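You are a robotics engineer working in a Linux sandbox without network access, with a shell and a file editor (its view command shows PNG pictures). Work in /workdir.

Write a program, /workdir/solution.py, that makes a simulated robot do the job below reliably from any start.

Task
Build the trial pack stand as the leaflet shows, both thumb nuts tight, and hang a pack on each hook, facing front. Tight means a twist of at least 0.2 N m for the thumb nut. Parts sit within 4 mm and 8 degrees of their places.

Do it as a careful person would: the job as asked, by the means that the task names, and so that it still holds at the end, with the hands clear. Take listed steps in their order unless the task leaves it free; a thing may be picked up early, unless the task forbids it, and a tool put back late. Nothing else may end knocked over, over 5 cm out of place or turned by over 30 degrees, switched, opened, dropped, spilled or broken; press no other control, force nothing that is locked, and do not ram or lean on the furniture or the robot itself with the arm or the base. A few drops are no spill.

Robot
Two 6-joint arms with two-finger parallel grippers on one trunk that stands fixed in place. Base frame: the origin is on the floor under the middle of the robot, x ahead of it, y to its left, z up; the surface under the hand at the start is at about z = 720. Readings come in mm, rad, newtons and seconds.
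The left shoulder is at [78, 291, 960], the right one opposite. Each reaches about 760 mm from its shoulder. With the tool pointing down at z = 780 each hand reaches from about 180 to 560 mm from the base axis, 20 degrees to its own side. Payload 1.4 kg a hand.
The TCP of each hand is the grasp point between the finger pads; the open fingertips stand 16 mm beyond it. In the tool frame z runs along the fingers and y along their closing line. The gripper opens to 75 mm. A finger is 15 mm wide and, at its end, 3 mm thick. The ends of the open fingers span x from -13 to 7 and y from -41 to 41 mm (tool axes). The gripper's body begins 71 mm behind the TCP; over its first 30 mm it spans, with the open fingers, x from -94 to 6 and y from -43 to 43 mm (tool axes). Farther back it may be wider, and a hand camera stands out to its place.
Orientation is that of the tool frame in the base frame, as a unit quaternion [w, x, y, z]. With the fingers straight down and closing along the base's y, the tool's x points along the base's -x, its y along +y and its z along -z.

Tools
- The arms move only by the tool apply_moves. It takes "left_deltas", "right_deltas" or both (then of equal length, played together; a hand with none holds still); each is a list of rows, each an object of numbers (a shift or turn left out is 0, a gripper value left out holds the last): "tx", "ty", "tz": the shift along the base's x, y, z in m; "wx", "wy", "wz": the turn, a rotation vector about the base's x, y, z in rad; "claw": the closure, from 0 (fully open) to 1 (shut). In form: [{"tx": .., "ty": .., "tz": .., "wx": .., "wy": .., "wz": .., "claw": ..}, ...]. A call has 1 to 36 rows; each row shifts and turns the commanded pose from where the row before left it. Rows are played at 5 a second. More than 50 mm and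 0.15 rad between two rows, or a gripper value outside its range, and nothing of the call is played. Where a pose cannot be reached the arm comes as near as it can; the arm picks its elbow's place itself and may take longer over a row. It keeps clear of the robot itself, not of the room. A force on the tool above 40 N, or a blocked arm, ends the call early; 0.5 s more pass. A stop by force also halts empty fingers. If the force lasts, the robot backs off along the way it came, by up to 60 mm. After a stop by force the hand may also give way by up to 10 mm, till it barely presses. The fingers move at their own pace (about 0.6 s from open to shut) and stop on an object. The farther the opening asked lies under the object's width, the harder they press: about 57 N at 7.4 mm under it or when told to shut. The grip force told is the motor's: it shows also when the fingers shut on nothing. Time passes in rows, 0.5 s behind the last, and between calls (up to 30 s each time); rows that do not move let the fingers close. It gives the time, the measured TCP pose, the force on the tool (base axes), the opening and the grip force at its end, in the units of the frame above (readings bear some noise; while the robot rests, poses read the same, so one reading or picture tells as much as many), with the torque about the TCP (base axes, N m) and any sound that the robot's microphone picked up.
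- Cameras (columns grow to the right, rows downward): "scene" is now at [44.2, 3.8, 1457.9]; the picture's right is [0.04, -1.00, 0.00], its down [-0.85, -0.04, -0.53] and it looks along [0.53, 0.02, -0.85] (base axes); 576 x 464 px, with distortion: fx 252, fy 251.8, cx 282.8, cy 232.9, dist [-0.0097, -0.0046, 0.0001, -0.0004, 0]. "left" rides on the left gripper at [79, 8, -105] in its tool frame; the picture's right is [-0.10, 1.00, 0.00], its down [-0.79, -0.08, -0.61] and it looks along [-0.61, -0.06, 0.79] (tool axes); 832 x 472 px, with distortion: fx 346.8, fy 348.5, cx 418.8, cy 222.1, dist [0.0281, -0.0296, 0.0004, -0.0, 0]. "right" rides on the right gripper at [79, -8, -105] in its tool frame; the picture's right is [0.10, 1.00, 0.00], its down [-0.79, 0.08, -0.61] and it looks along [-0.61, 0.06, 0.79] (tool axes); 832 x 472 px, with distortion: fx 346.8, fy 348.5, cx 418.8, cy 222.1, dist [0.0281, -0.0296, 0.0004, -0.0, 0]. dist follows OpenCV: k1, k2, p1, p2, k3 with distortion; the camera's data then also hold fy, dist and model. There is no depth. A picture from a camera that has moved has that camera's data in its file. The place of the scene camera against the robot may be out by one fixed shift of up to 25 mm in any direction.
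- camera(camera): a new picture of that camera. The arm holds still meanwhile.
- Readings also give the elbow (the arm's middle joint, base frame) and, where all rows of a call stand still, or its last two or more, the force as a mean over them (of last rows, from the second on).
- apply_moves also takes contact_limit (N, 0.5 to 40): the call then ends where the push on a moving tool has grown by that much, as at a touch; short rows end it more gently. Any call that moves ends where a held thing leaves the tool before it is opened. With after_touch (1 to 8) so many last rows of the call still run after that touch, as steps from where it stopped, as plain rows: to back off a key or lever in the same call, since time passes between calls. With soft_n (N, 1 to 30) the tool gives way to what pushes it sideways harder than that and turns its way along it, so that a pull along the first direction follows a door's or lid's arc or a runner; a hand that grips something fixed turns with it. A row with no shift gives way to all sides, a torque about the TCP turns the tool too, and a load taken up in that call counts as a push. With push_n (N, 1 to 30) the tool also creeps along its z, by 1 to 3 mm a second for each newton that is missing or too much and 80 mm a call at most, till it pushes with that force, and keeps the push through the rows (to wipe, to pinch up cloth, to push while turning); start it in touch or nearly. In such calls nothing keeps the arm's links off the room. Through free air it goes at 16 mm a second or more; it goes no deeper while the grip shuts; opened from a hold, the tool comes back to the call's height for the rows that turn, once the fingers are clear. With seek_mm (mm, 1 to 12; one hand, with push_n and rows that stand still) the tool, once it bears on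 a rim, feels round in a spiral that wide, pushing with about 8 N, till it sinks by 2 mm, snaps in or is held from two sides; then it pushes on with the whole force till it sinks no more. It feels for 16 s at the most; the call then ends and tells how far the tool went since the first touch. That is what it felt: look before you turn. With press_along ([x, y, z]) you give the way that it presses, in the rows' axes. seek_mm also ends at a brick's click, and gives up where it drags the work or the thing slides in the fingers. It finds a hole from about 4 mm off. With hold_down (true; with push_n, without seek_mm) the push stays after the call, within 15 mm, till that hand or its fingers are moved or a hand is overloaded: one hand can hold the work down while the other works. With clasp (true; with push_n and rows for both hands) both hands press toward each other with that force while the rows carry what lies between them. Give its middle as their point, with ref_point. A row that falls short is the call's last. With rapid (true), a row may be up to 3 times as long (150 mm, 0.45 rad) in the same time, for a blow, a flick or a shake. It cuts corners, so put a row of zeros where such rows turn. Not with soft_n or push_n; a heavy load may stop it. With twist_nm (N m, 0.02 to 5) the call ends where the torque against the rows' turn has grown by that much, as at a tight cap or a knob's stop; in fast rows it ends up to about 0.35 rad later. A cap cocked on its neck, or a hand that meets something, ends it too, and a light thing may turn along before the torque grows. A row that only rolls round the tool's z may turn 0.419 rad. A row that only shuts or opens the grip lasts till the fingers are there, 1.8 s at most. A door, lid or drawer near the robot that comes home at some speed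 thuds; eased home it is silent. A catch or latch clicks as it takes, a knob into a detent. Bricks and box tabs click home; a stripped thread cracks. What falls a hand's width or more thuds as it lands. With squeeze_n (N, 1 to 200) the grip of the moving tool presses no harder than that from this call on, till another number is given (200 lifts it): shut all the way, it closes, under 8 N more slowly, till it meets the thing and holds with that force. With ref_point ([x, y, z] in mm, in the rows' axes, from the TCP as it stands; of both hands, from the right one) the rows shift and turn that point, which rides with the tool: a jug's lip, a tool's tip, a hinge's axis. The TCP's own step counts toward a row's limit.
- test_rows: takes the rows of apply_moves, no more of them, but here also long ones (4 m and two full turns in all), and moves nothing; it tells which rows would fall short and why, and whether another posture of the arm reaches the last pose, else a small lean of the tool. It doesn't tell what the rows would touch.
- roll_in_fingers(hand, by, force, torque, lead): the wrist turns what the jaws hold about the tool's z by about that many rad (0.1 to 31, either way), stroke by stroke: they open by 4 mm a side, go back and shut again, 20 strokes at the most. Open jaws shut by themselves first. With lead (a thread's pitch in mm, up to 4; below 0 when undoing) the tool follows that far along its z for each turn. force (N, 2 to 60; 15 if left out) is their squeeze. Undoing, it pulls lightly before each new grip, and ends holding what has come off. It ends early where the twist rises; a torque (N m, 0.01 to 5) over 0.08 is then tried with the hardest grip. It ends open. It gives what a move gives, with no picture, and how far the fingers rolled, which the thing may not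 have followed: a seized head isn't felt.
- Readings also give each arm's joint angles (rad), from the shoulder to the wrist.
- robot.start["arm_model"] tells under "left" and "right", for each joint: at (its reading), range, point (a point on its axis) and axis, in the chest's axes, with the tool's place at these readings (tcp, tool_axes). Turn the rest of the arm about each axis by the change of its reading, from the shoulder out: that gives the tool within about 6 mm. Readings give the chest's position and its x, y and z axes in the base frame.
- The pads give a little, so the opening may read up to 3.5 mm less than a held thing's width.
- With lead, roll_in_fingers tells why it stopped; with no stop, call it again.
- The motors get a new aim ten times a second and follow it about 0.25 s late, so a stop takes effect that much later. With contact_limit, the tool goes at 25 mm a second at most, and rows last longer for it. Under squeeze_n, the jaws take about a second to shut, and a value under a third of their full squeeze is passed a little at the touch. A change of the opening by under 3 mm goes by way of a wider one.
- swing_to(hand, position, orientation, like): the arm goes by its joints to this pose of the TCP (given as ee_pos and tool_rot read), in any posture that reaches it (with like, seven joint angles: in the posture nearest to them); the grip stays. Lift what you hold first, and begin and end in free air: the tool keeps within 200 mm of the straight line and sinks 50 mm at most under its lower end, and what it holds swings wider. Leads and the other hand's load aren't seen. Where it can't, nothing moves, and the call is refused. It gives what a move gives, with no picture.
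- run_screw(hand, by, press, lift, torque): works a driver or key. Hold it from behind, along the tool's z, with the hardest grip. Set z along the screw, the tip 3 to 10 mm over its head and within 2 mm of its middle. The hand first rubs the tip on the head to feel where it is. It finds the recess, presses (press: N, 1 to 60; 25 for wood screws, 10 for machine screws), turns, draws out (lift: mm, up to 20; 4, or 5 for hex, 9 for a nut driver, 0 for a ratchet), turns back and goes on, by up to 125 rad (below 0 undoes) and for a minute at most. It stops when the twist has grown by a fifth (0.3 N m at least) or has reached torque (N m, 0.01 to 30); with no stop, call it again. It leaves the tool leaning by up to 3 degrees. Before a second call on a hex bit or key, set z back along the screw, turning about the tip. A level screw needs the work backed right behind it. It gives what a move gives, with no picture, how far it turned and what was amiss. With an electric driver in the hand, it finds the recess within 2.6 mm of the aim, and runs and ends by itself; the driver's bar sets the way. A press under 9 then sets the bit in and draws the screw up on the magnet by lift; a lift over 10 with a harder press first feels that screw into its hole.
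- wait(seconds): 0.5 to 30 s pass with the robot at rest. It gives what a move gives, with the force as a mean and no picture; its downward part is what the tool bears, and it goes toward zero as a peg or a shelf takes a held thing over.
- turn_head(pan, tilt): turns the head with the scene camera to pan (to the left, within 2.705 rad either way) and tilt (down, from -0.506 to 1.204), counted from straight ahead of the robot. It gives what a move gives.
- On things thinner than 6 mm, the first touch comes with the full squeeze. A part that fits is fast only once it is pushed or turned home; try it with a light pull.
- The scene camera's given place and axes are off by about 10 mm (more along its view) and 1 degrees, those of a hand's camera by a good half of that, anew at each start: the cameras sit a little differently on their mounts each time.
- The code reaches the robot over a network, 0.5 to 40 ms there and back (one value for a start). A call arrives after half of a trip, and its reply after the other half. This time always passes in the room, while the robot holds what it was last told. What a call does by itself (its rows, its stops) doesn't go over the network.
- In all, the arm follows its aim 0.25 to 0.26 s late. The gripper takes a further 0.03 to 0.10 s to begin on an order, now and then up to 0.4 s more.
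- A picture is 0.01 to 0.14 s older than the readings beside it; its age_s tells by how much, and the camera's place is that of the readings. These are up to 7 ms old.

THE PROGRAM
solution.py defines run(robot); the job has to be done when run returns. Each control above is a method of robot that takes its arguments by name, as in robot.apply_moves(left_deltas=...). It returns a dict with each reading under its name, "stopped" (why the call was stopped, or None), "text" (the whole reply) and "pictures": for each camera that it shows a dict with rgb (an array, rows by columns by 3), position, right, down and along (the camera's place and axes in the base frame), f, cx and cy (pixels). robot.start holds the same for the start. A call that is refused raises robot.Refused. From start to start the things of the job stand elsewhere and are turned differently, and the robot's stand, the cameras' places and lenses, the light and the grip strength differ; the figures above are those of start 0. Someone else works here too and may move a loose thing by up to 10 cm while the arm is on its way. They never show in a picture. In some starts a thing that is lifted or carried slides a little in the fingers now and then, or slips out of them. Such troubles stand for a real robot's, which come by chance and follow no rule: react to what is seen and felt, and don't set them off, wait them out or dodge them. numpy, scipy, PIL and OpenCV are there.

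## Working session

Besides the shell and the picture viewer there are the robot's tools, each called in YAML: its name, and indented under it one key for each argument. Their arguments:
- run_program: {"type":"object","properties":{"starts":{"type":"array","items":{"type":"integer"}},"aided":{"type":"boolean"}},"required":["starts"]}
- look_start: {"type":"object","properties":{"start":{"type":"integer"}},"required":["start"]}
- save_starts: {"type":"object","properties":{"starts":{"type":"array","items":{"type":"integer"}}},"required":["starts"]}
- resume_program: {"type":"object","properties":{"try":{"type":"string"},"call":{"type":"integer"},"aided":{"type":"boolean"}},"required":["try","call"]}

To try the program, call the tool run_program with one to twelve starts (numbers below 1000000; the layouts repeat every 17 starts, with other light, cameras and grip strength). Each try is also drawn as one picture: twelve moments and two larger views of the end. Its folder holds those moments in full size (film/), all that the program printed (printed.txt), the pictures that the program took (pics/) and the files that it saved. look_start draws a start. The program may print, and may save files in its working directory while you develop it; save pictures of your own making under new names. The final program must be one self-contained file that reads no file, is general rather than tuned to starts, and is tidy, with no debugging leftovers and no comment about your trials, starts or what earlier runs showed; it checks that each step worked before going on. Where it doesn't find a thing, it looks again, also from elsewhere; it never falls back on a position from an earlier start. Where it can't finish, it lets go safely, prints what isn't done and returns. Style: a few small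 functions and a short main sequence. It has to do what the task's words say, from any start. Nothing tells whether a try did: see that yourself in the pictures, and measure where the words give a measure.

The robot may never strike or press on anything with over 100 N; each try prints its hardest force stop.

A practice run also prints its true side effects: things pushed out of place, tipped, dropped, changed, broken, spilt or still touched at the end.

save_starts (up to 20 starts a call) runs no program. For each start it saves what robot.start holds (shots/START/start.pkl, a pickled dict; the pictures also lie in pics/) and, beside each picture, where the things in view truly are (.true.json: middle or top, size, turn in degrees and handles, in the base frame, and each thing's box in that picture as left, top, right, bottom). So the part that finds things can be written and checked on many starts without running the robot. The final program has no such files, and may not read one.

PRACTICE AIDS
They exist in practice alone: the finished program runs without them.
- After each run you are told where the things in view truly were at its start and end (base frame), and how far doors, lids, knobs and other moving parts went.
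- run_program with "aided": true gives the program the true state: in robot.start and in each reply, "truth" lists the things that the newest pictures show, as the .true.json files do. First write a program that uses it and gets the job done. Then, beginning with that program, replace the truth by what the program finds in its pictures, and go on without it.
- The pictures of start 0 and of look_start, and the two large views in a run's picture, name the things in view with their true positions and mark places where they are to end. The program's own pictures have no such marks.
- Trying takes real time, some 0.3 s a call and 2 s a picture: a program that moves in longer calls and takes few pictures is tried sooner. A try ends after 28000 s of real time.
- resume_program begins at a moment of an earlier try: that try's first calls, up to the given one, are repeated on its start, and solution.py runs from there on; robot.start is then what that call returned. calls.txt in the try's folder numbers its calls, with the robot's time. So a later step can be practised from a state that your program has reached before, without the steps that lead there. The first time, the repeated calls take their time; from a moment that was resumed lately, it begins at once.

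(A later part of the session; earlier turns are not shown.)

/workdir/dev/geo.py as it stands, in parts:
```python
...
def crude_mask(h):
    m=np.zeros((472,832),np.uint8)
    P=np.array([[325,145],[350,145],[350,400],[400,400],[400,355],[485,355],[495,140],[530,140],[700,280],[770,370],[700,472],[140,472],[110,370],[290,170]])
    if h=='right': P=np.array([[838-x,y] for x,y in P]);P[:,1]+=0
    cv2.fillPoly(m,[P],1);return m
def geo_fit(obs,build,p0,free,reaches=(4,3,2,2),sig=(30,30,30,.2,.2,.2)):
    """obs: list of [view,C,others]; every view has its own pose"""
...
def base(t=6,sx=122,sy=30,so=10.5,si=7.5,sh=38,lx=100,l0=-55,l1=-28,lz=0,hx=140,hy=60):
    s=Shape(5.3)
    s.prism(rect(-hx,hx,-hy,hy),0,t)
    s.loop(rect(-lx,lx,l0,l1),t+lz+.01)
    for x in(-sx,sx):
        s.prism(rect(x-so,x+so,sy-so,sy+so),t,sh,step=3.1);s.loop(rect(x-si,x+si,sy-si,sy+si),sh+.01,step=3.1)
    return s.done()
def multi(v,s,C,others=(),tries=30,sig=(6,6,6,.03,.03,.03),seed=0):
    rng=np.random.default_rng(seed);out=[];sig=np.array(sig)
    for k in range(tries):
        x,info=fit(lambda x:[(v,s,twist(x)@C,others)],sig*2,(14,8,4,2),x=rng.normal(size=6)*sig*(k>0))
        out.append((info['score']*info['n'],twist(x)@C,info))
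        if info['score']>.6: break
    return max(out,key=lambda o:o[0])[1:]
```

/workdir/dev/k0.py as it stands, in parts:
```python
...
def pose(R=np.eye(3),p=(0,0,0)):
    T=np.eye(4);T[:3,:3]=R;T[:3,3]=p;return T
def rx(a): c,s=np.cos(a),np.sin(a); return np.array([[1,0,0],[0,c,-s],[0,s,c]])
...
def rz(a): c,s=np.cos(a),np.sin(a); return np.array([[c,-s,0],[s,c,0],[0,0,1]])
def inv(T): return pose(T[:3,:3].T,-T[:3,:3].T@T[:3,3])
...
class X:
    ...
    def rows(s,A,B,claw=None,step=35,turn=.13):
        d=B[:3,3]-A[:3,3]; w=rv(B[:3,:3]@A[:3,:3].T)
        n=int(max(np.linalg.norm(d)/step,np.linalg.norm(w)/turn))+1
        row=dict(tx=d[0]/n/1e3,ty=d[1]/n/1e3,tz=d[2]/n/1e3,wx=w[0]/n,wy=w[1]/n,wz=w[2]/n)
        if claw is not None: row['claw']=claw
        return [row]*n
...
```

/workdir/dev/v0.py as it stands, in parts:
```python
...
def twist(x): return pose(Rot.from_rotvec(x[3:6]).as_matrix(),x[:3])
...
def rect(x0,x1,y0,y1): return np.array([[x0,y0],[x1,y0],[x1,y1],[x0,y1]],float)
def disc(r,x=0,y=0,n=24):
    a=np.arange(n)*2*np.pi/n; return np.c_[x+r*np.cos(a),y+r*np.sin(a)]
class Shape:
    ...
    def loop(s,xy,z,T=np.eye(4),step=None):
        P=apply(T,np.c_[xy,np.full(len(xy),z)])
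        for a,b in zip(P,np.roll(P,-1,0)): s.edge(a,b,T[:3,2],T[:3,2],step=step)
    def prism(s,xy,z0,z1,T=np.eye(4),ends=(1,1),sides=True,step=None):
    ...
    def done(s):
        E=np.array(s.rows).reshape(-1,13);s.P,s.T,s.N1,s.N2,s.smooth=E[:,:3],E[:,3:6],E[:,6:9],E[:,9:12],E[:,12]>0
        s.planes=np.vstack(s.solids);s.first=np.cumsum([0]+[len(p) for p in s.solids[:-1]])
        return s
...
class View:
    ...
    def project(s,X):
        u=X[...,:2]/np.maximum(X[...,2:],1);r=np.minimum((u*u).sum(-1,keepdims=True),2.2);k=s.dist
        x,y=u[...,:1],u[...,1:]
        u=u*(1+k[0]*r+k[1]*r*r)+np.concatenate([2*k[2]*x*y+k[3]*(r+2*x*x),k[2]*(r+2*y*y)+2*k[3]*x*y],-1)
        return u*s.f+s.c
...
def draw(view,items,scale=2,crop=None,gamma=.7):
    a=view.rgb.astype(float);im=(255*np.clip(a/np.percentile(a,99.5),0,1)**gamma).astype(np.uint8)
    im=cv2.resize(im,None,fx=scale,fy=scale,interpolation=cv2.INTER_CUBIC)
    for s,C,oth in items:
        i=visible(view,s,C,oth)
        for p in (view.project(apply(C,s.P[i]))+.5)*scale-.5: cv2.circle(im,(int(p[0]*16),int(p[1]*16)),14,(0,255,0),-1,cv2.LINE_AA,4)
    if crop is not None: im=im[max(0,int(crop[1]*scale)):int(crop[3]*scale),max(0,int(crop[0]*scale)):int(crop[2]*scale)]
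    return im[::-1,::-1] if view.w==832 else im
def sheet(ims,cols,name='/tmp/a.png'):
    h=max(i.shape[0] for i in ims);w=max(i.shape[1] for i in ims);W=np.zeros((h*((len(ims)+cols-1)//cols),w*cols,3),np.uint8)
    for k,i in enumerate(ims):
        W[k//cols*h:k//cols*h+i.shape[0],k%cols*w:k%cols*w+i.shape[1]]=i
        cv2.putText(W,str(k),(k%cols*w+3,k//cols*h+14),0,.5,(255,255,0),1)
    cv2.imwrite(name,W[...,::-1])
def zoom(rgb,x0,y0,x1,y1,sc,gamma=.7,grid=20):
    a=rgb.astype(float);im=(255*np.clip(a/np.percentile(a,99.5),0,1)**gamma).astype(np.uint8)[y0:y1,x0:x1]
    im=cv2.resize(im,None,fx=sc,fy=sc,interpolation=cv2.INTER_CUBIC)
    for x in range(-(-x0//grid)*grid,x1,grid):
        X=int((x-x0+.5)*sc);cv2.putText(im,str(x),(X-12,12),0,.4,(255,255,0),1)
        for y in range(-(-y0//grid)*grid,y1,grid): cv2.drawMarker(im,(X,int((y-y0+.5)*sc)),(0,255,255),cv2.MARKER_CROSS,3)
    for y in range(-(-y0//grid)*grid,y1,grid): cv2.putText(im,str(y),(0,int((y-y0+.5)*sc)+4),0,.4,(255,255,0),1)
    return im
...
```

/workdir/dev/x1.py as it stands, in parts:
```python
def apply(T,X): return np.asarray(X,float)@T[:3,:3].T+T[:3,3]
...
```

```bash
cd /workdir/dev; python3 -c "
from v0 import *
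L=pickle.load(open('../runs/005_start13/log.pkl','rb'))
print([(i,l['tag']) for i,l in enumerate(L)][11:])
sheet([draw(View(l['pic']),[],1.5,(230,0,630,330)) for l in L if l['tag'] in('hook','post')][:9],3)
sheet([draw(View(l['pic']),[],1.,(0,0,832,472)) for l in L if l['tag'] in('other',)],2,'/tmp/b.png')
"
```

```text
[(11, 'fingers'), (12, 'hook'), (13, 'hook'), (14, 'hook'), (15, 'hook'), (16, 'hook'), (17, 'post'), (18, 'post'), (19, 'post'), (20, 'post'), (21, 'post'), (22, 'post'), (23, 'nut'), (24, 'nut'), (25, 'nut'), (26, 'bar'), (27, 'bar'), (28, 'bar'), (29, 'base'), (30, 'base'), (31, 'bar'), (32, 'bar'), (33, 'bar'), (34, 'base'), (35, 'base'), (36, 'vitamin d'), (37, 'vitamin d'), (38, 'vitamin d'), (39, 'melatonin'), (40, 'melatonin'), (41, 'melatonin'), (42, 'probiotic'), (43, 'probiotic'), (44, 'probiotic'), (45, 'other'), (46, 'other'), (47, 'other'), (48, 'other'), (49, '')]
```

View /tmp/a.png

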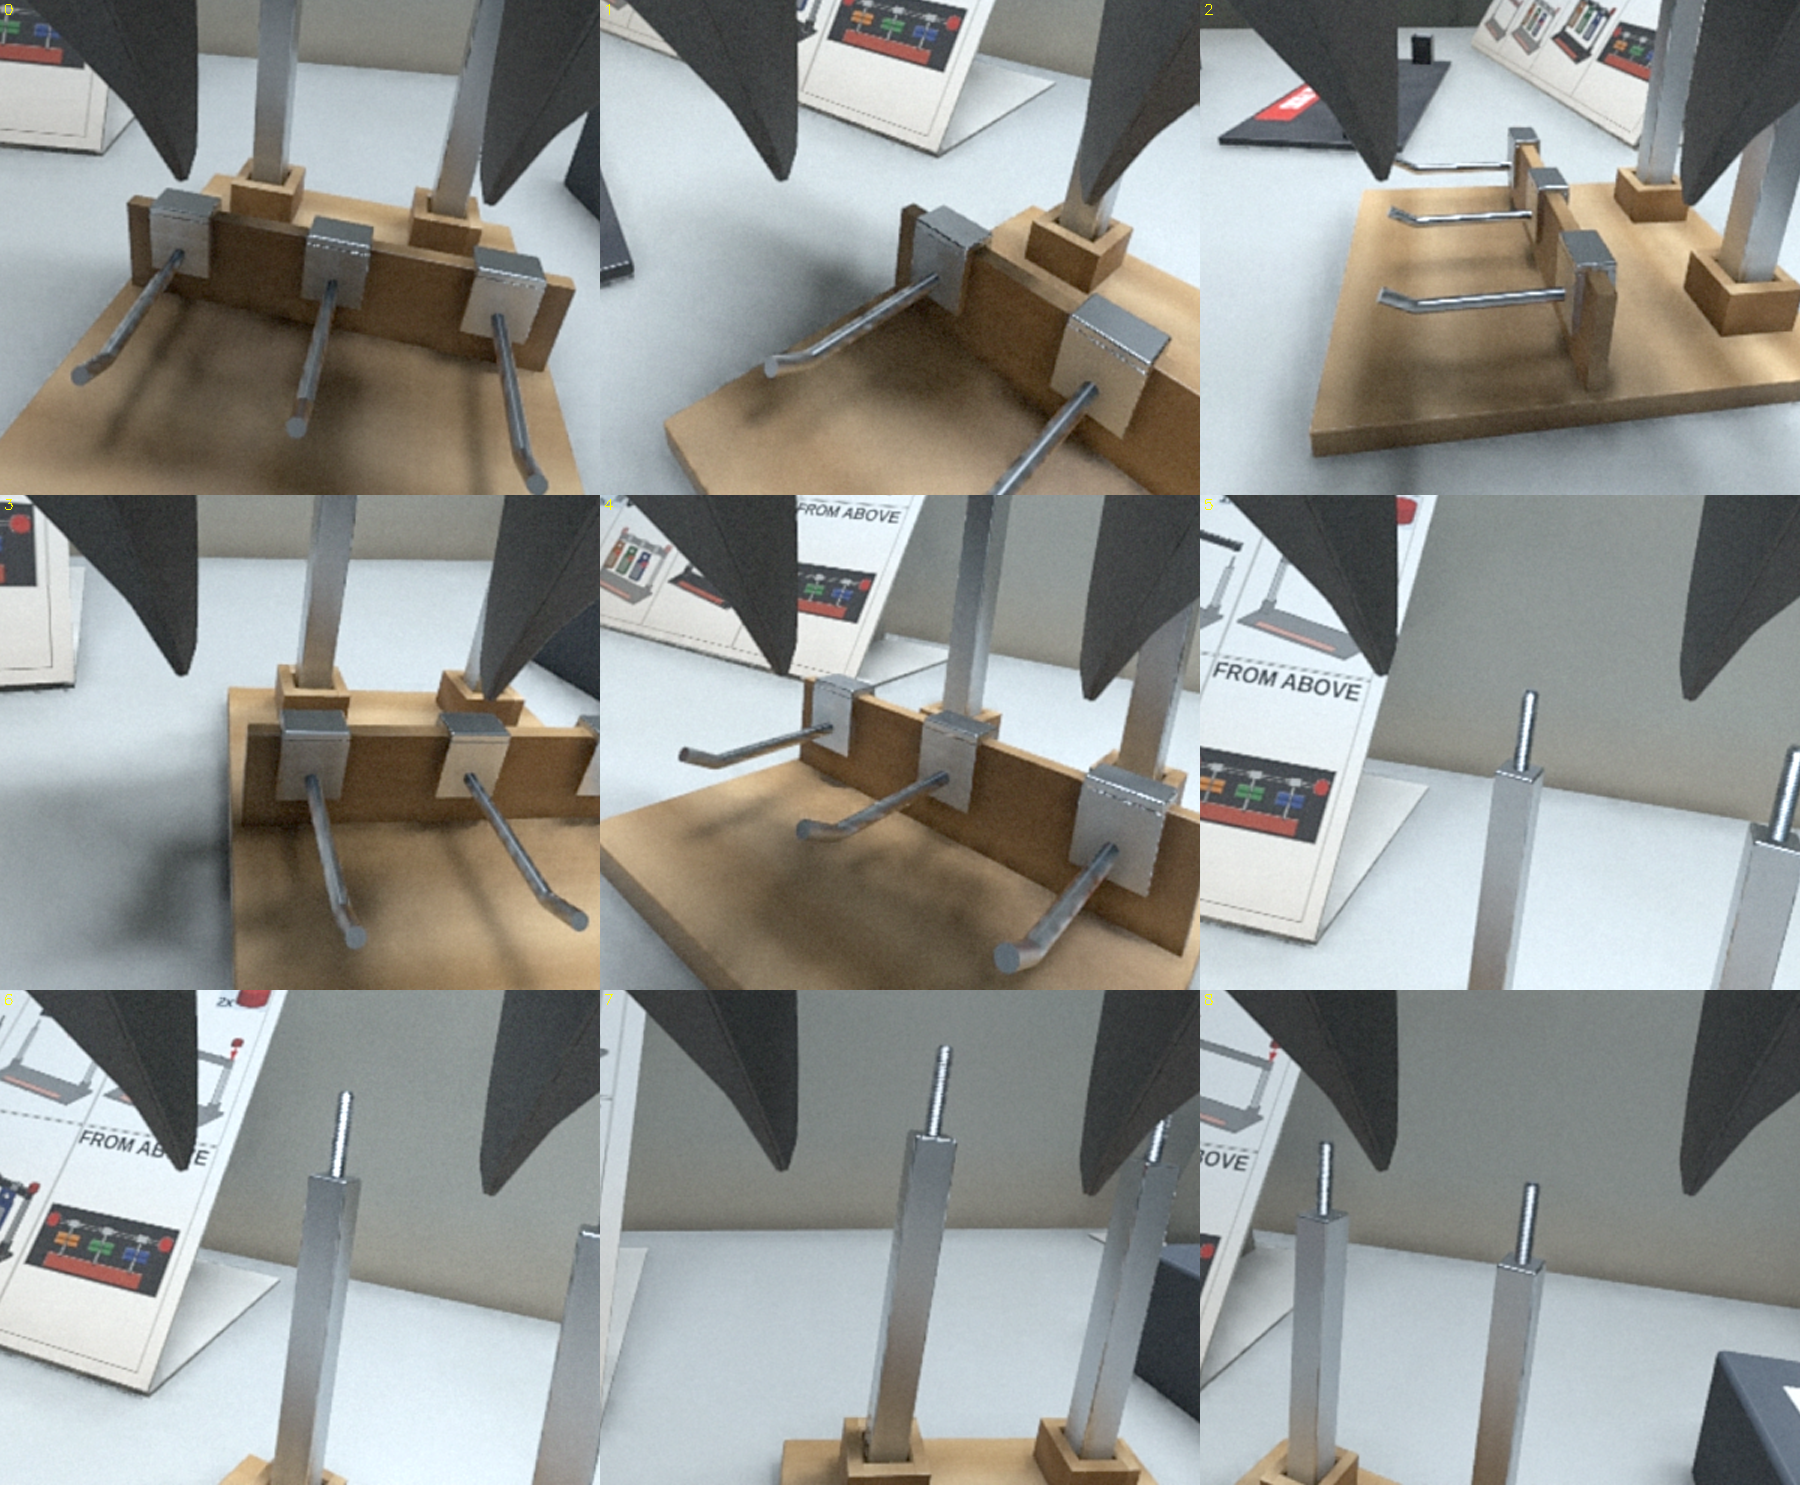

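View /tmp/b.png

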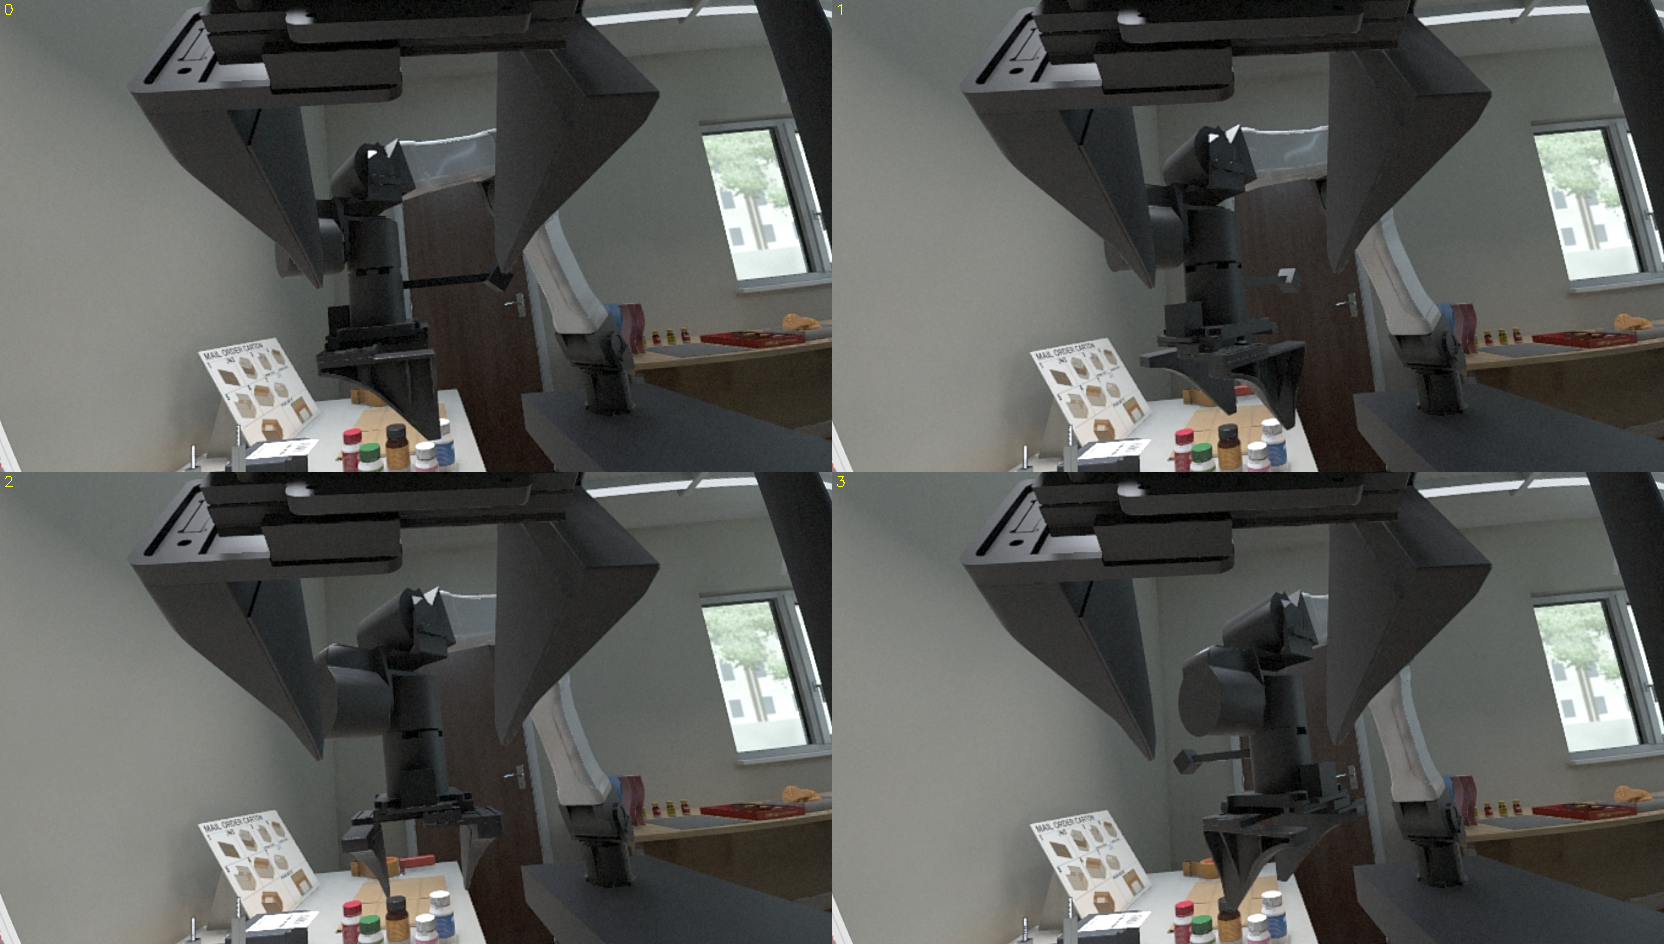

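```bash
cd /workdir/dev; python3 -c "
from v0 import *
L=pickle.load(open('../runs/005_start13/log.pkl','rb'))
sheet([draw(View(L[i]['pic']),[],1.5,(250,10,600,230)) for i in (24,26,27,28,29,30,31,33,35,36,38,40)],3)
sheet([zoom(L[6]['pic']['rgb'],100,130,740,472,2,grid=40),zoom(L[10]['pic']['rgb'],100,130,740,472,2,grid=40)],1,'/tmp/b.png')
"
```

```text
(no output)
```

View /tmp/a.png

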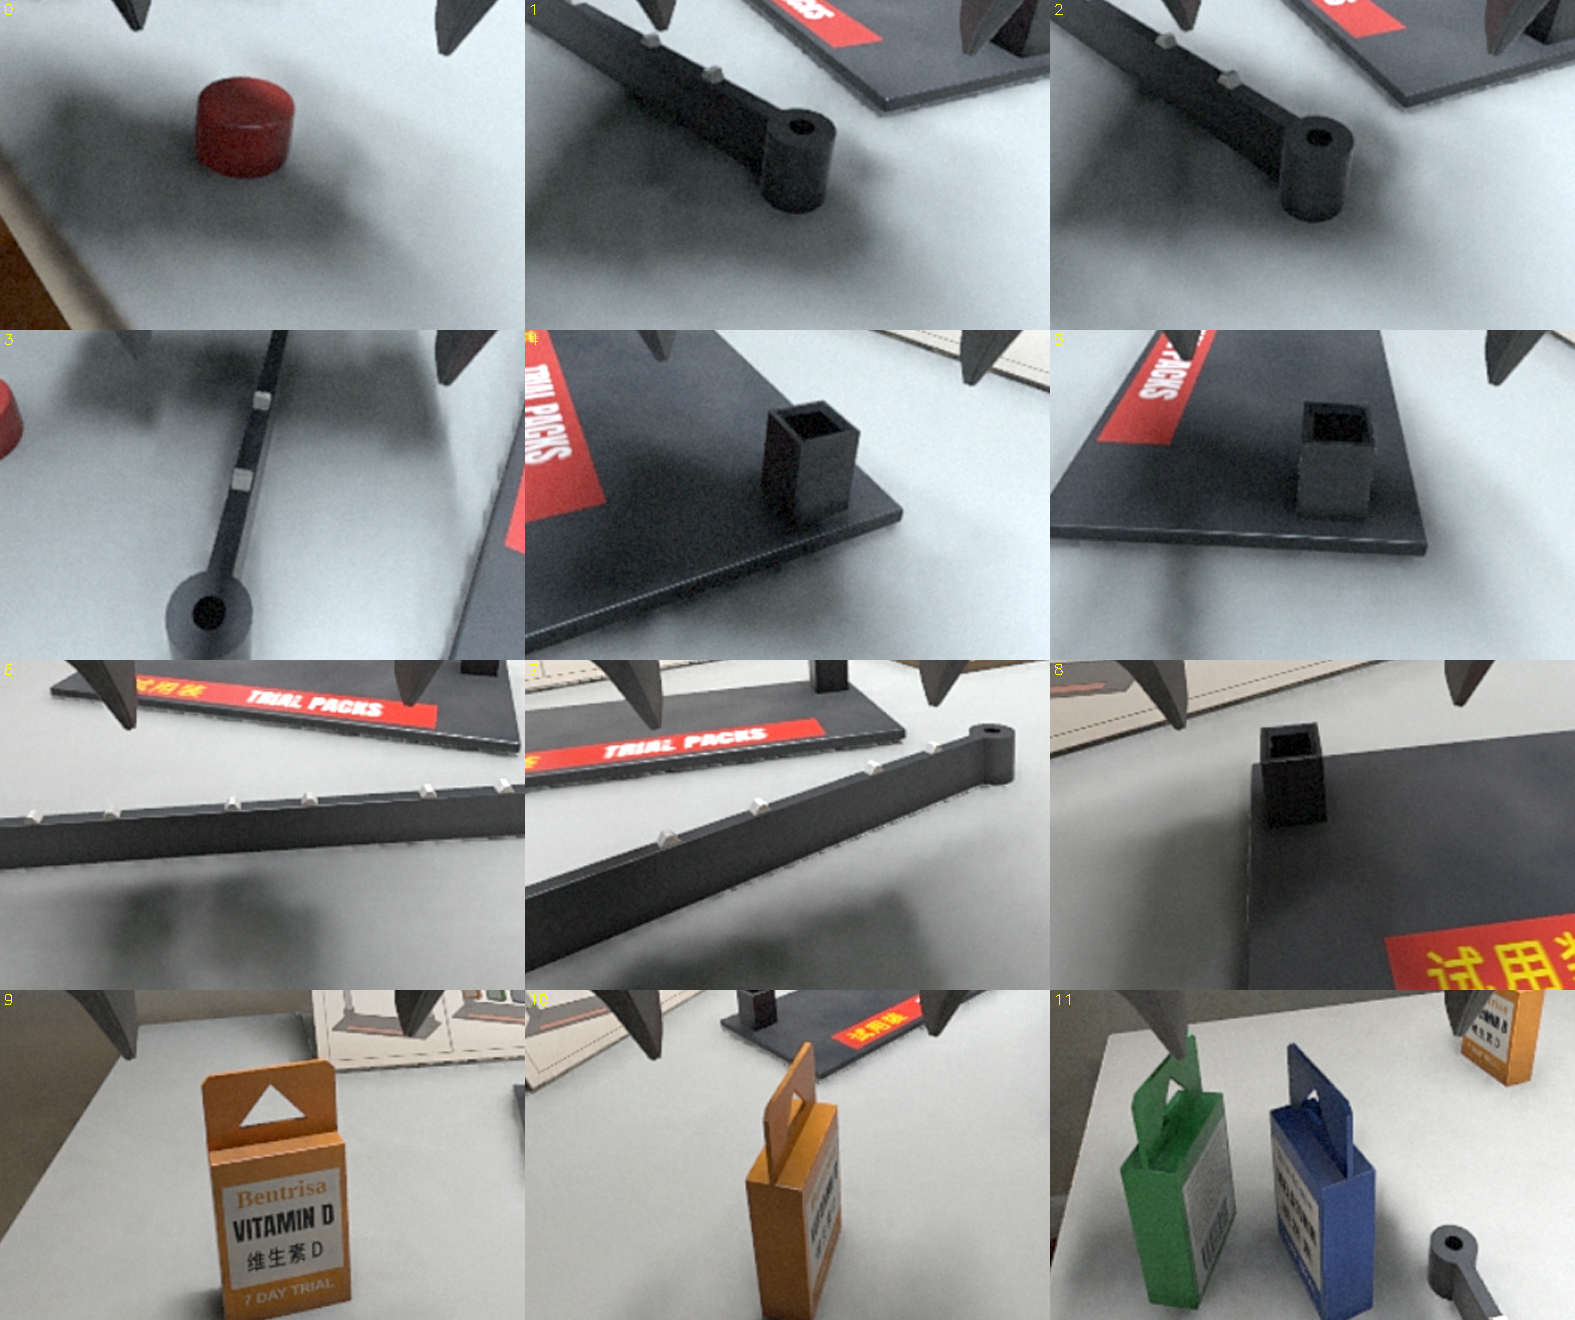

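View /tmp/b.png

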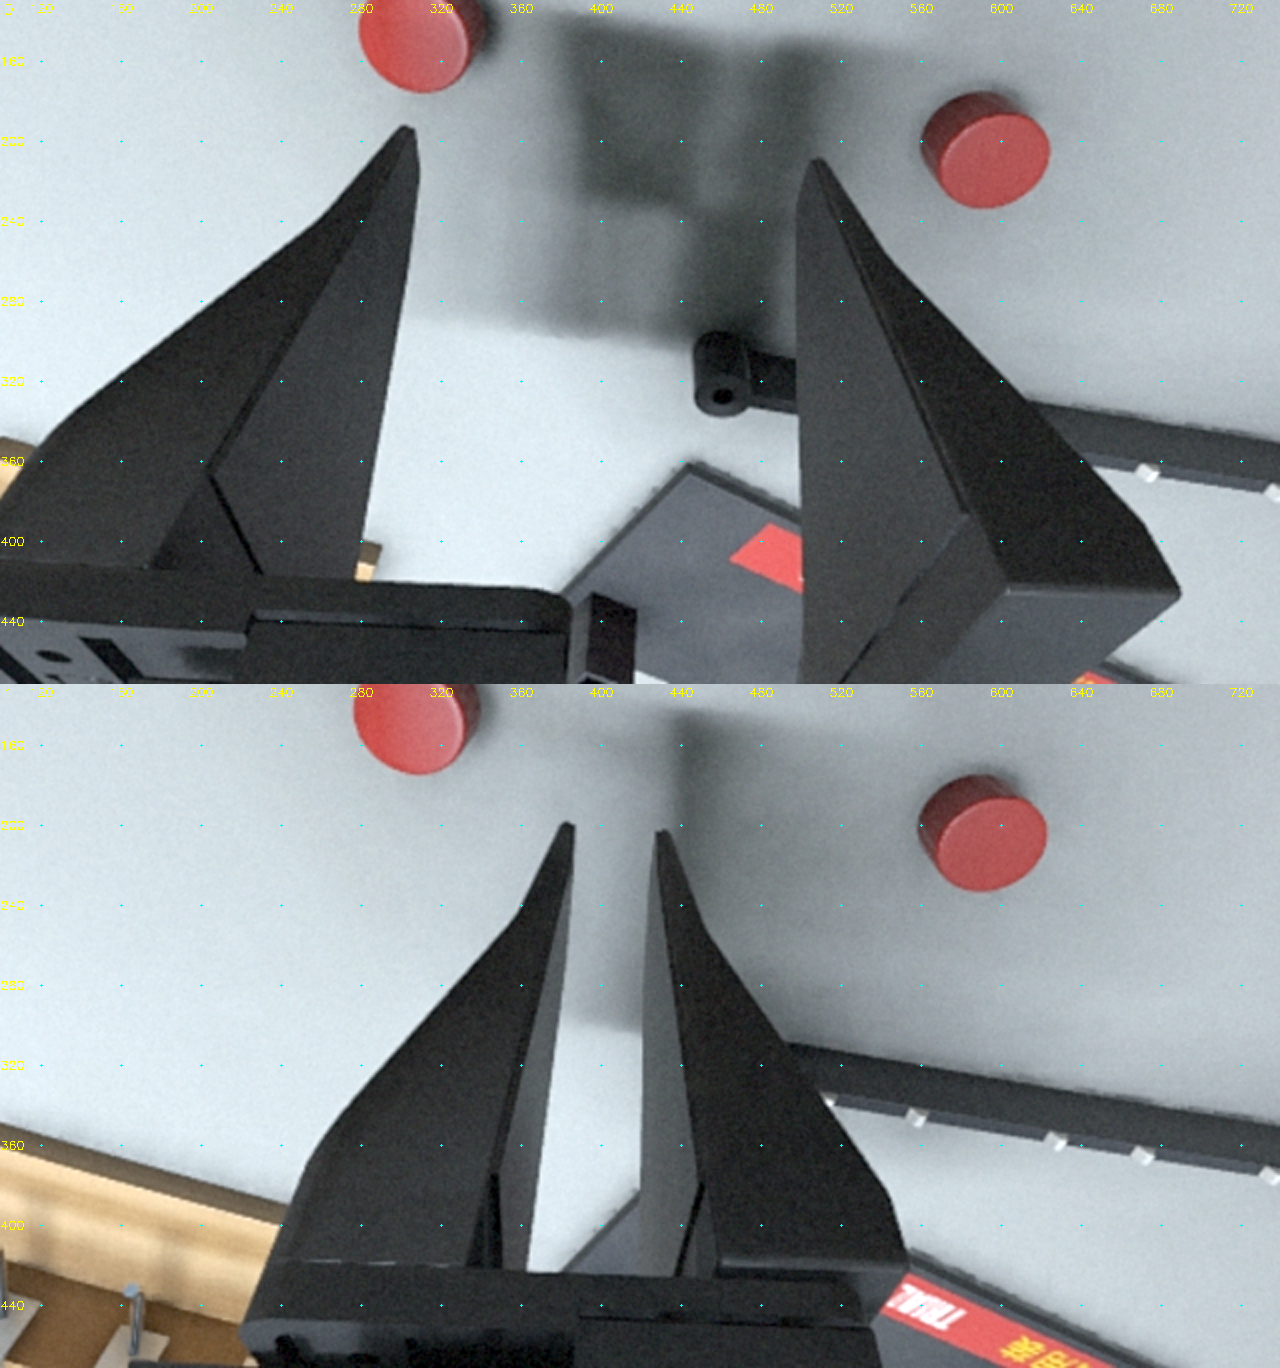

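```bash
cd /workdir/dev; cat > shapes0.py <<'E'
from geo import *
def holder(t=10,hx=75,hy=85,ry_=-5,rt=3,rx_=72,rh=45,px=40,py=60,co=12,ci=8.5,ch=25):
    s=Shape(6.3);s.prism(rect(-hx,hx,-hy,hy),0,t);s.prism(rect(-rx_,rx_,ry_-rt,ry_+rt),t,rh)
    for x in(-px,px): s.prism(rect(x-co,x+co,py-co,py+co),t,ch,step=3.1);s.loop(rect(x-ci,x+ci,py-ci,py+ci),ch+.01,step=3.1)
    return s.done()
def rod(s,a,b,r,**k):
    a=np.array(a,float);d=np.array(b)-a;L=np.linalg.norm(d);d/=L;x=np.array([1.,0,0])
    s.prism(disc(r,n=16),0,L,pose(np.c_[x,np.cross(d,x),d],a),**k)
def hook(w=10,f=6,b=6,top=3,fz=-22,bz=-16,rz_=-14,r=2,y1=-54,y2=-62.5,z2=-9,th=2):
    s=Shape(2.6);T=pose(np.array([[0,0,1],[1,0,0],[0,1,0.]]))
    s.prism(rect(-w,w,-f,-f+th),fz,top,ends=(1,0));s.prism(rect(-w,w,b-th,b),bz,top,ends=(1,0));s.prism(rect(-w,w,-f,b),0,top,ends=(0,1),sides=False)
    rod(s,[0,-f,rz_],[0,y1,rz_],r,ends=(0,0));rod(s,[0,y1,rz_],[0,y2,z2],r,ends=(0,1))
    return s.done()
def post(w=7,L=130,r=3,H=158):
    s=Shape(4.3);s.prism(rect(-w,w,-w,w),0,L);s.prism(disc(r,n=16),L,H,ends=(0,1),step=2.7);return s.done()
def nut(r=13.5,h=16):
    s=Shape(2.3);s.prism(disc(r,n=32),0,h);return s.done()
def bar(t=3,h=20,e=122,r=9,ri=3.6,eh=20,k=66,g=15,kw=3,kh=3):
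    s=Shape(5.3);s.prism(rect(-e+r-.5,e-r+.5,-t,t),0,h,sides=False)
    for x in(-e,e): s.prism(disc(r,x),0,eh,step=2.7);s.loop(disc(ri,x,n=12),eh+.01)
    for x in(-k,0,k):
        for d in(-g,g): s.prism(np.array([[x+d-kw,h],[x+d+kw,h],[x+d,h+kh]]),-t,t,pose(rx(np.pi/2)),step=2.3)
    return s.done()
def pack(w=24,t=10,h=66,H=94,tt=1,tw=24,hw=11,h0=72,h1=87,c=3,lw=20,f0=18,f1=60):
    s=Shape(4.3);s.prism(rect(-w,w,-t,t),0,h);T=pose(rx(np.pi/2))
    s.prism(np.array([[-tw,h],[tw,h],[tw,H-c],[tw-c,H],[-tw+c,H],[-tw,H-c]]),-tt,tt,T)
    for T in(T,pose(rz(np.pi)@rx(np.pi/2))): s.loop(np.array([[-hw,h0],[hw,h0],[0,h1]]),tt+.01,T,step=2.7)
    s.loop(rect(-lw,lw,f0,f1),t+.01,pose(rx(np.pi/2)))
    return s.done()
import inspect
def defaults(f): return {k:v.default for k,v in inspect.signature(f).parameters.items()}
E
cat > g3.py <<'E'
from shapes0 import *
L=pickle.load(open('../runs/005_start13/log.pkl','rb'))
def V(i):
    v=View(L[i]['pic']);v.mask=crude_mask(L[i]['cam']);v.mask[:170]=0;return v
H=pose(rz(-104*D),[583,-221,720]);s=holder();hk=hook();ps=post()
obs=[]
for i in range(12,17):
    v=V(i);C,info=multi(v,s,inv(v.told)@H,tries=60,sig=(4,4,4,.02,.02,.02));print(i,info['score']);obs.append([v,C,()])
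def oth(C): return [(hk,C@pose(p=[x,-5,45])) for x in(-52,0,52)]+[(ps,C@pose(p=[x,60,10])) for x in(-40,40)]
for o in obs:o[2]=oth(o[1])
p=geo_fit(obs,holder,defaults(holder),['t','ry_','rt','rx_','rh','px','py','co','ci','ch'],(8,6,6,4,4,3,2,2))
s=holder(**p)
sheet([draw(o[0],[(s,o[1],o[2])]+[(a,b,[(s,o[1])]) for a,b in oth(o[1])],1.6,(200,0,630,300)) for o in obs],3)
pickle.dump(([o[1] for o in obs],p),open('g3.pkl','wb'))
E
python3 g3.py
```

```text
12 0.34371519199082096
13 0.33158208658904437
14 0.4353845509860991
15 0.38575874619019196
16 0.4099378099765446
t=9.41(0.17) ry_=-4.76(0.32) rt=2.99(0.11) rx_=70.56(0.21) rh=45.67(0.27) px=39.68(0.10) py=60.19(0.35) co=11.95(0.07) ci=11.11(0.14) ch=26.76(0.23) rms 0.52
```

View /tmp/a.png

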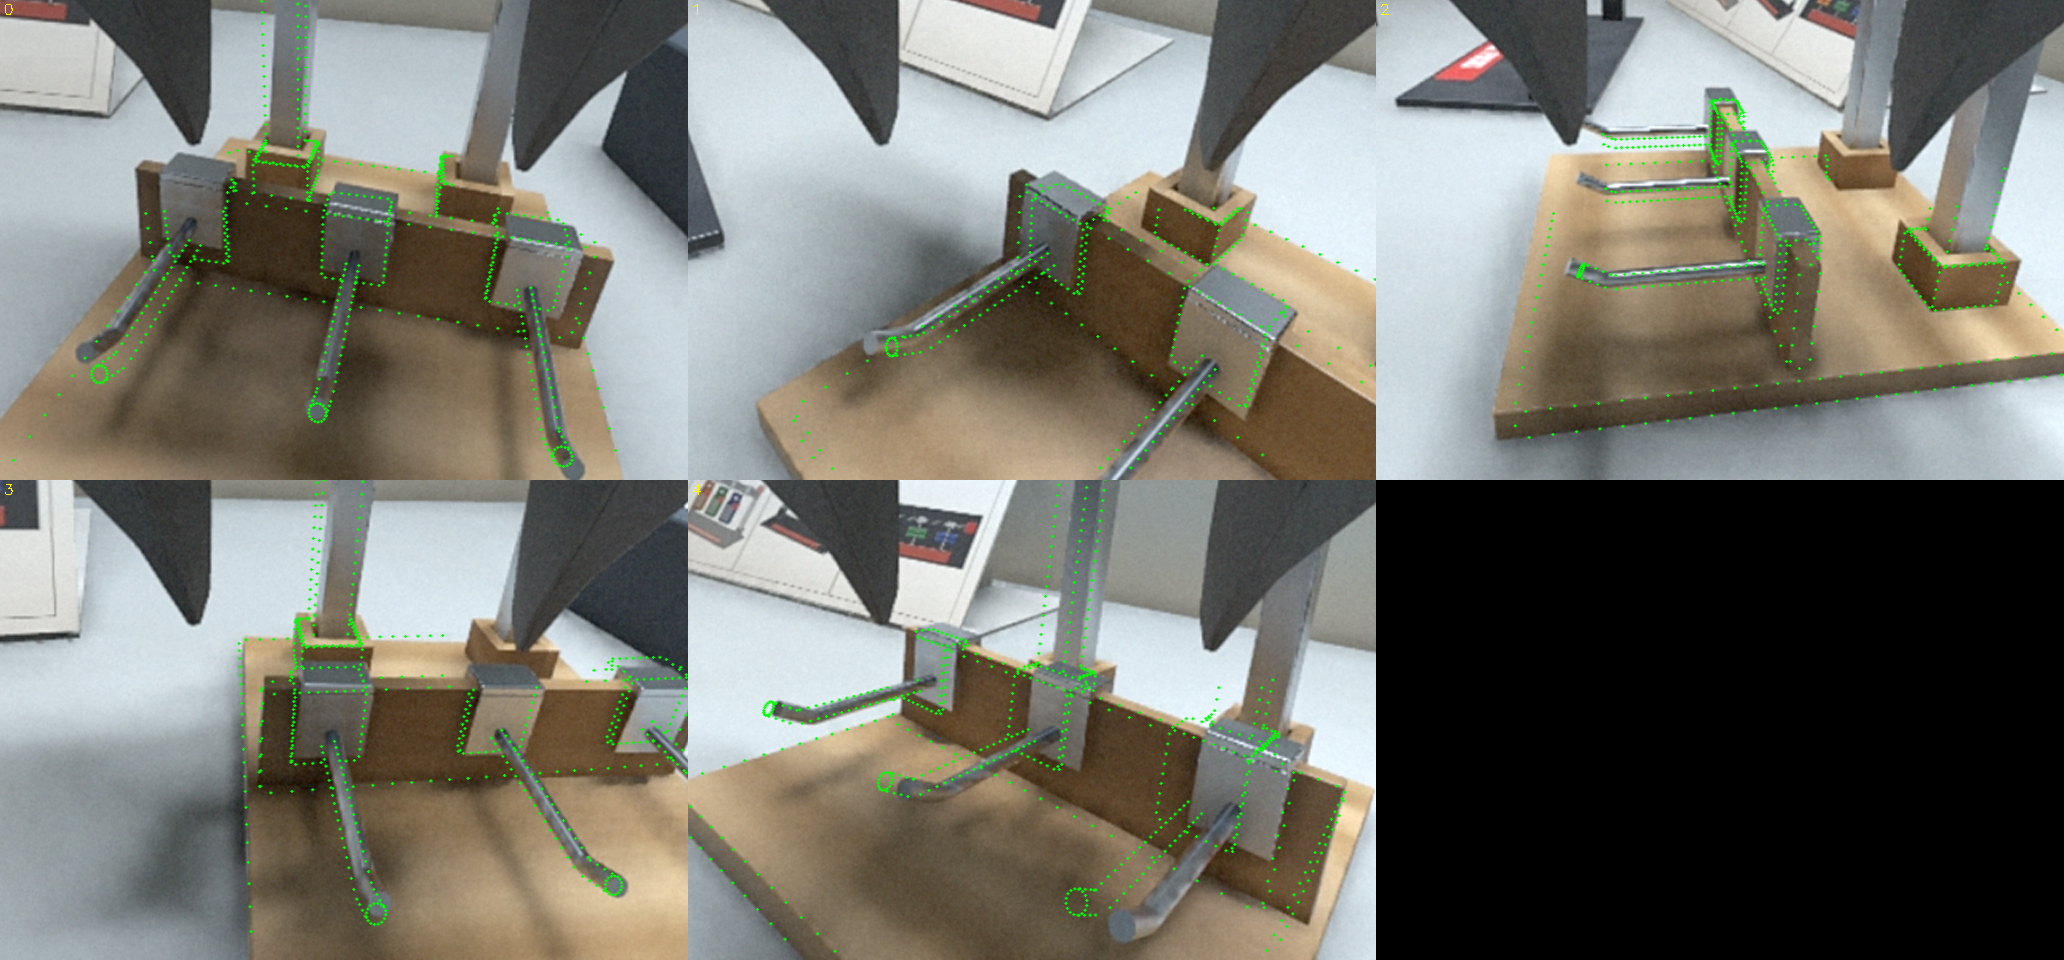

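```bash
cd /workdir/dev; cat > g3.py <<'E'
from shapes0 import *
from scipy.optimize import least_squares
L=pickle.load(open('../runs/005_start13/log.pkl','rb'))
def V(i):
    v=View(L[i]['pic']);v.mask=crude_mask(L[i]['cam']);v.mask[:195]=0;return v
H=pose(rz(-104*D),[583,-221,720])
def P(g): return dict(A=(-g[0],g[1],45),B=(g[0],g[1],45),C=(-g[0],g[1],10),D=(g[0],g[1],10),t1=(-52,g[2],g[3]),t2=(0,g[2],g[3]),t3=(52,g[2],g[3]),fl=(-75,-85,10),fr=(75,-85,10),rl=(-75,85,10))
K=[dict(A=(136,168),B=(613,261),C=(140,258),D=(583,348),t1=(86,352),t3=(574,468)),dict(A=(322,180),C=(316,272),t1=(182,345),fl=(69,402),rl=(505,171)),dict(fr=(117,412),fl=(175,153),B=(410,262),D=(414,370),t2=(205,179),t3=(195,267)),dict(A=(265,207),C=(262,306),rl=(245,157),t1=(377,432),t2=(615,405)),dict(A=(218,150),C=(213,232),B=(654,312),D=(622,444),t1=(90,229),t2=(217,308),t3=(434,447))]
vs=[V(i) for i in range(12,17)]
def f(x):
    r=[];p=P(x[30:])
    for k,(v,kk) in enumerate(zip(vs,K)):
        C=twist(x[6*k:6*k+6])@inv(v.told)@H
        for n,(X,Y) in kk.items(): r+=list(v.project(apply(C,p[n]))-[630-(X+.5)/1.6-.5,300-(Y+.5)/1.6-.5])
    return np.array(r)
r=least_squares(f,np.r_[np.zeros(30),70,-8,-67,36],x_scale='jac');print(r.x[30:],r.fun.std());print(r.x[:30].reshape(5,6)/[1,1,1,D,D,D])
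obs=[[v,twist(r.x[6*k:6*k+6])@inv(v.told)@H,()] for k,v in enumerate(vs)]
def merge(items):
    s=Shape()
    for a,T in items:
        for r in a.rows: s.rows.append(np.r_[apply(T,r[:3]),(r[3:12].reshape(3,3)@T[:3,:3].T).ravel(),r[12]])
        s.solids+=[p@inv(T) for p in a.solids]
    return s.done()
ph,pk=defaults(holder),defaults(hook)
def both(pitch=0,dx=52,dy=0,**p):
    h=hook(**{k:p[k] for k in pk});return merge([(holder(**{k:p[k] for k in ph}),np.eye(4))]+[(h,pose(rx(pitch*D),[x,p['ry_']+dy,p['rh']])) for x in(-dx,0,dx)]+[(post(),pose(p=[x,60,10])) for x in(-40,40)])
p={**ph,**pk,'pitch':1,'dx':52,'dy':0};p.update(rx_=r.x[30],ry_=r.x[31]+3,y2=r.x[32]-r.x[31]-3,z2=r.x[33]-45,co=13,ci=9,ch=26)
fr=['ry_','rt','rx_','px','py','co','ci','ch','dx','w','f','b','top','fz','rz_','r','y1','y2','z2']
p=geo_fit(obs,both,p,fr,(5,5,4,4,3,2,2))
s=both(**p)
sheet([draw(o[0],[(s,o[1],())],2,(250,20,600,250)) for o in obs],3)
E
python3 g3.py
```

```text
[ 71.89  -7.59 -64.76  34.87] 1.9267213212308165
[[ -4.86   4.67 -10.44  -2.73  -0.18   3.52]
 [ 20.9    3.75 -11.82  -3.24  -8.19   0.98]
 [  5.75   1.5  -12.    -4.37  -3.35  -1.76]
 [ -0.55   3.12 -11.59  -2.43  -0.64   3.31]
 [ -2.06   5.28 -11.23  -3.83  -0.7    1.99]]
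ry_=-4.64(0.12) rt=2.89(0.07) rx_=72.16(0.09) px=40.18(0.06) py=60.58(0.13) co=13.94(0.05) ci=8.79(0.11) ch=27.89(0.10) dx=52.32(0.05) w=10.02(0.03) f=6.48(0.10) b=6.06(0.13) top=2.95(0.08) fz=-21.70(0.11) rz_=-13.86(0.08) r=2.21(0.02) y1=-52.59(0.25) y2=-62.33(0.12) z2=-8.51(0.11) rms 0.42
```

View /tmp/a.png

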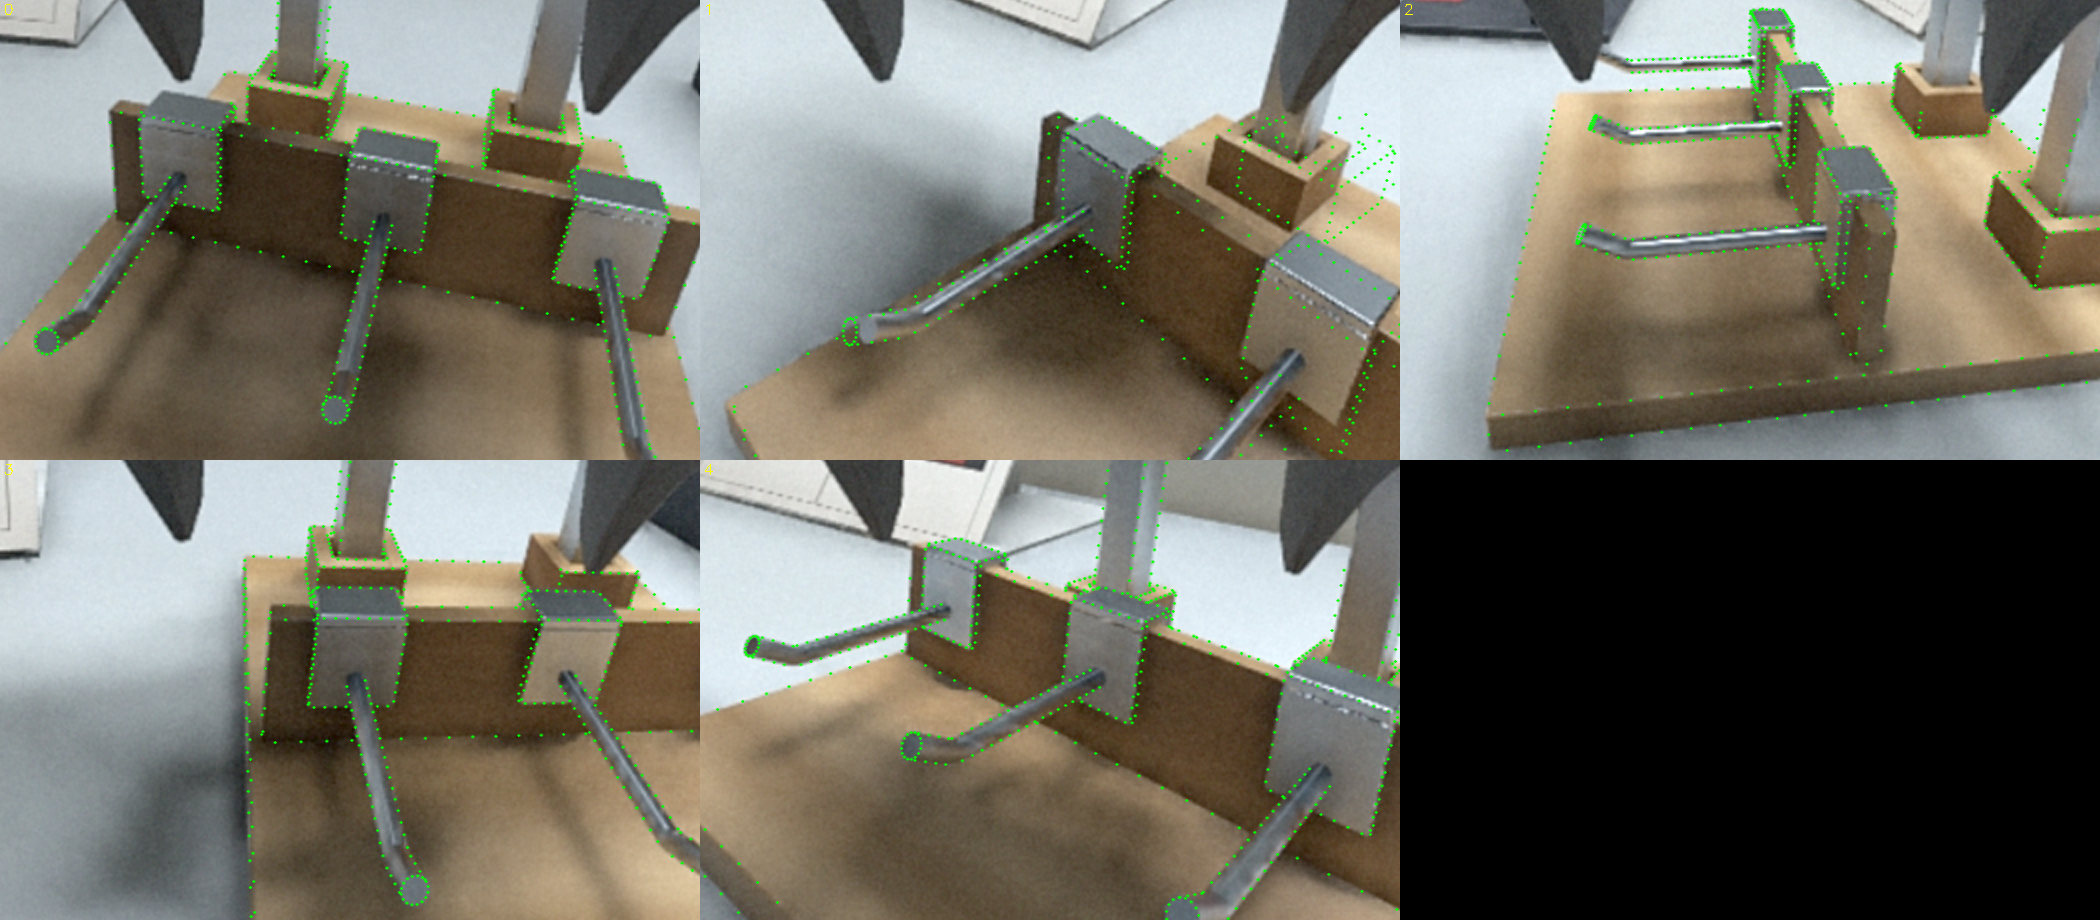

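```bash
cd /workdir/dev; cat > g4.py <<'E'
from shapes0 import *
L=pickle.load(open('../runs/005_start13/log.pkl','rb'))
def V(i):
    v=View(L[i]['pic']);v.mask=crude_mask(L[i]['cam']);v.mask[:165]=0;return v
def obs_of(ids,s,T,tries=150,sig=(6,6,6,.03,.03,.03)):
    o=[]
    for i in ids:
        v=V(i);E=twist([-1,3.5,-11.5,-3*D,-.6*D,2*D]) if L[i]['cam']=='right' else np.eye(4)
        C,info=multi(v,s,E@inv(v.told)@T,tries=tries,sig=sig);print(i,round(info['score'],2),end='; ');o.append([v,C,()])
    print();return o
ims=[]
def show(obs,s):
    for o in obs: ims.append(draw(o[0],[(s,o[1],())],1.5,(250,10,600,230)))
ob=obs_of([26,27,28,31,32,33],bar(),pose(rz(-92*D),[397,107,720]))
p=geo_fit(ob,bar,defaults(bar),['t','h','r','ri','eh','k','g','kw','kh'],(5,5,4,4,3,2,2));show(ob,bar(**p))
ob=obs_of([29,30,34,35],base(),pose(rz(-114*D),[553,88,720]))
p=geo_fit(ob,base,defaults(base),['t','sx','sy','so','si','lx','l0','l1'],(5,5,4,4,3,2,2));show(ob,base(**p))
ob=obs_of([36,37,38],pack(),pose(rz(-83*D),[507,368,720]))
p=geo_fit(ob,pack,defaults(pack),['h','tt','tw','hw','h0','h1','c','lw','f0','f1'],(5,5,4,4,3,2,2));show(ob,pack(**p))
ob=obs_of([17,18,19],post(),pose(rz(-104*D),[651,-196,730]))
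p=geo_fit(ob,post,defaults(post),['L','r'],(5,5,4,4,3,2,2));show(ob[:2],post(**p))
sheet(ims,4)
E
python3 g4.py
```

```text
26 0.53; 27 0.51; 28 0.63; 31 0.69; 32 0.64; 33 0.61; 
t=2.80(0.04) h=19.72(0.13) r=8.87(0.04) ri=3.45(0.06) eh=19.86(0.13) k=68.29(0.16) g=14.72(0.09) kw=2.57(0.13) kh=0.81(0.19) rms 0.32
29 0.64; 30 0.62; 34 0.65; 35 0.6; 
t=5.61(0.13) sx=122.57(0.14) sy=29.91(0.15) so=10.65(0.05) si=7.51(0.16) lx=100.50(0.29) l0=-55.07(0.10) l1=-28.43(0.11) rms 0.31
36 0.61; 37 0.52; 38 0.66; 
h=65.68(0.16) tt=0.93(0.08) tw=24.16(0.15) hw=11.89(0.41) h0=74.43(0.33) h1=88.05(0.37) c=2.98(0.31) lw=21.20(0.14) f0=15.81(0.22) f1=56.68(0.21) rms 0.31
17 0.81; 18 0.72; 19 0.73; 
L=129.68(0.31) r=2.84(0.07) rms 0.27
```

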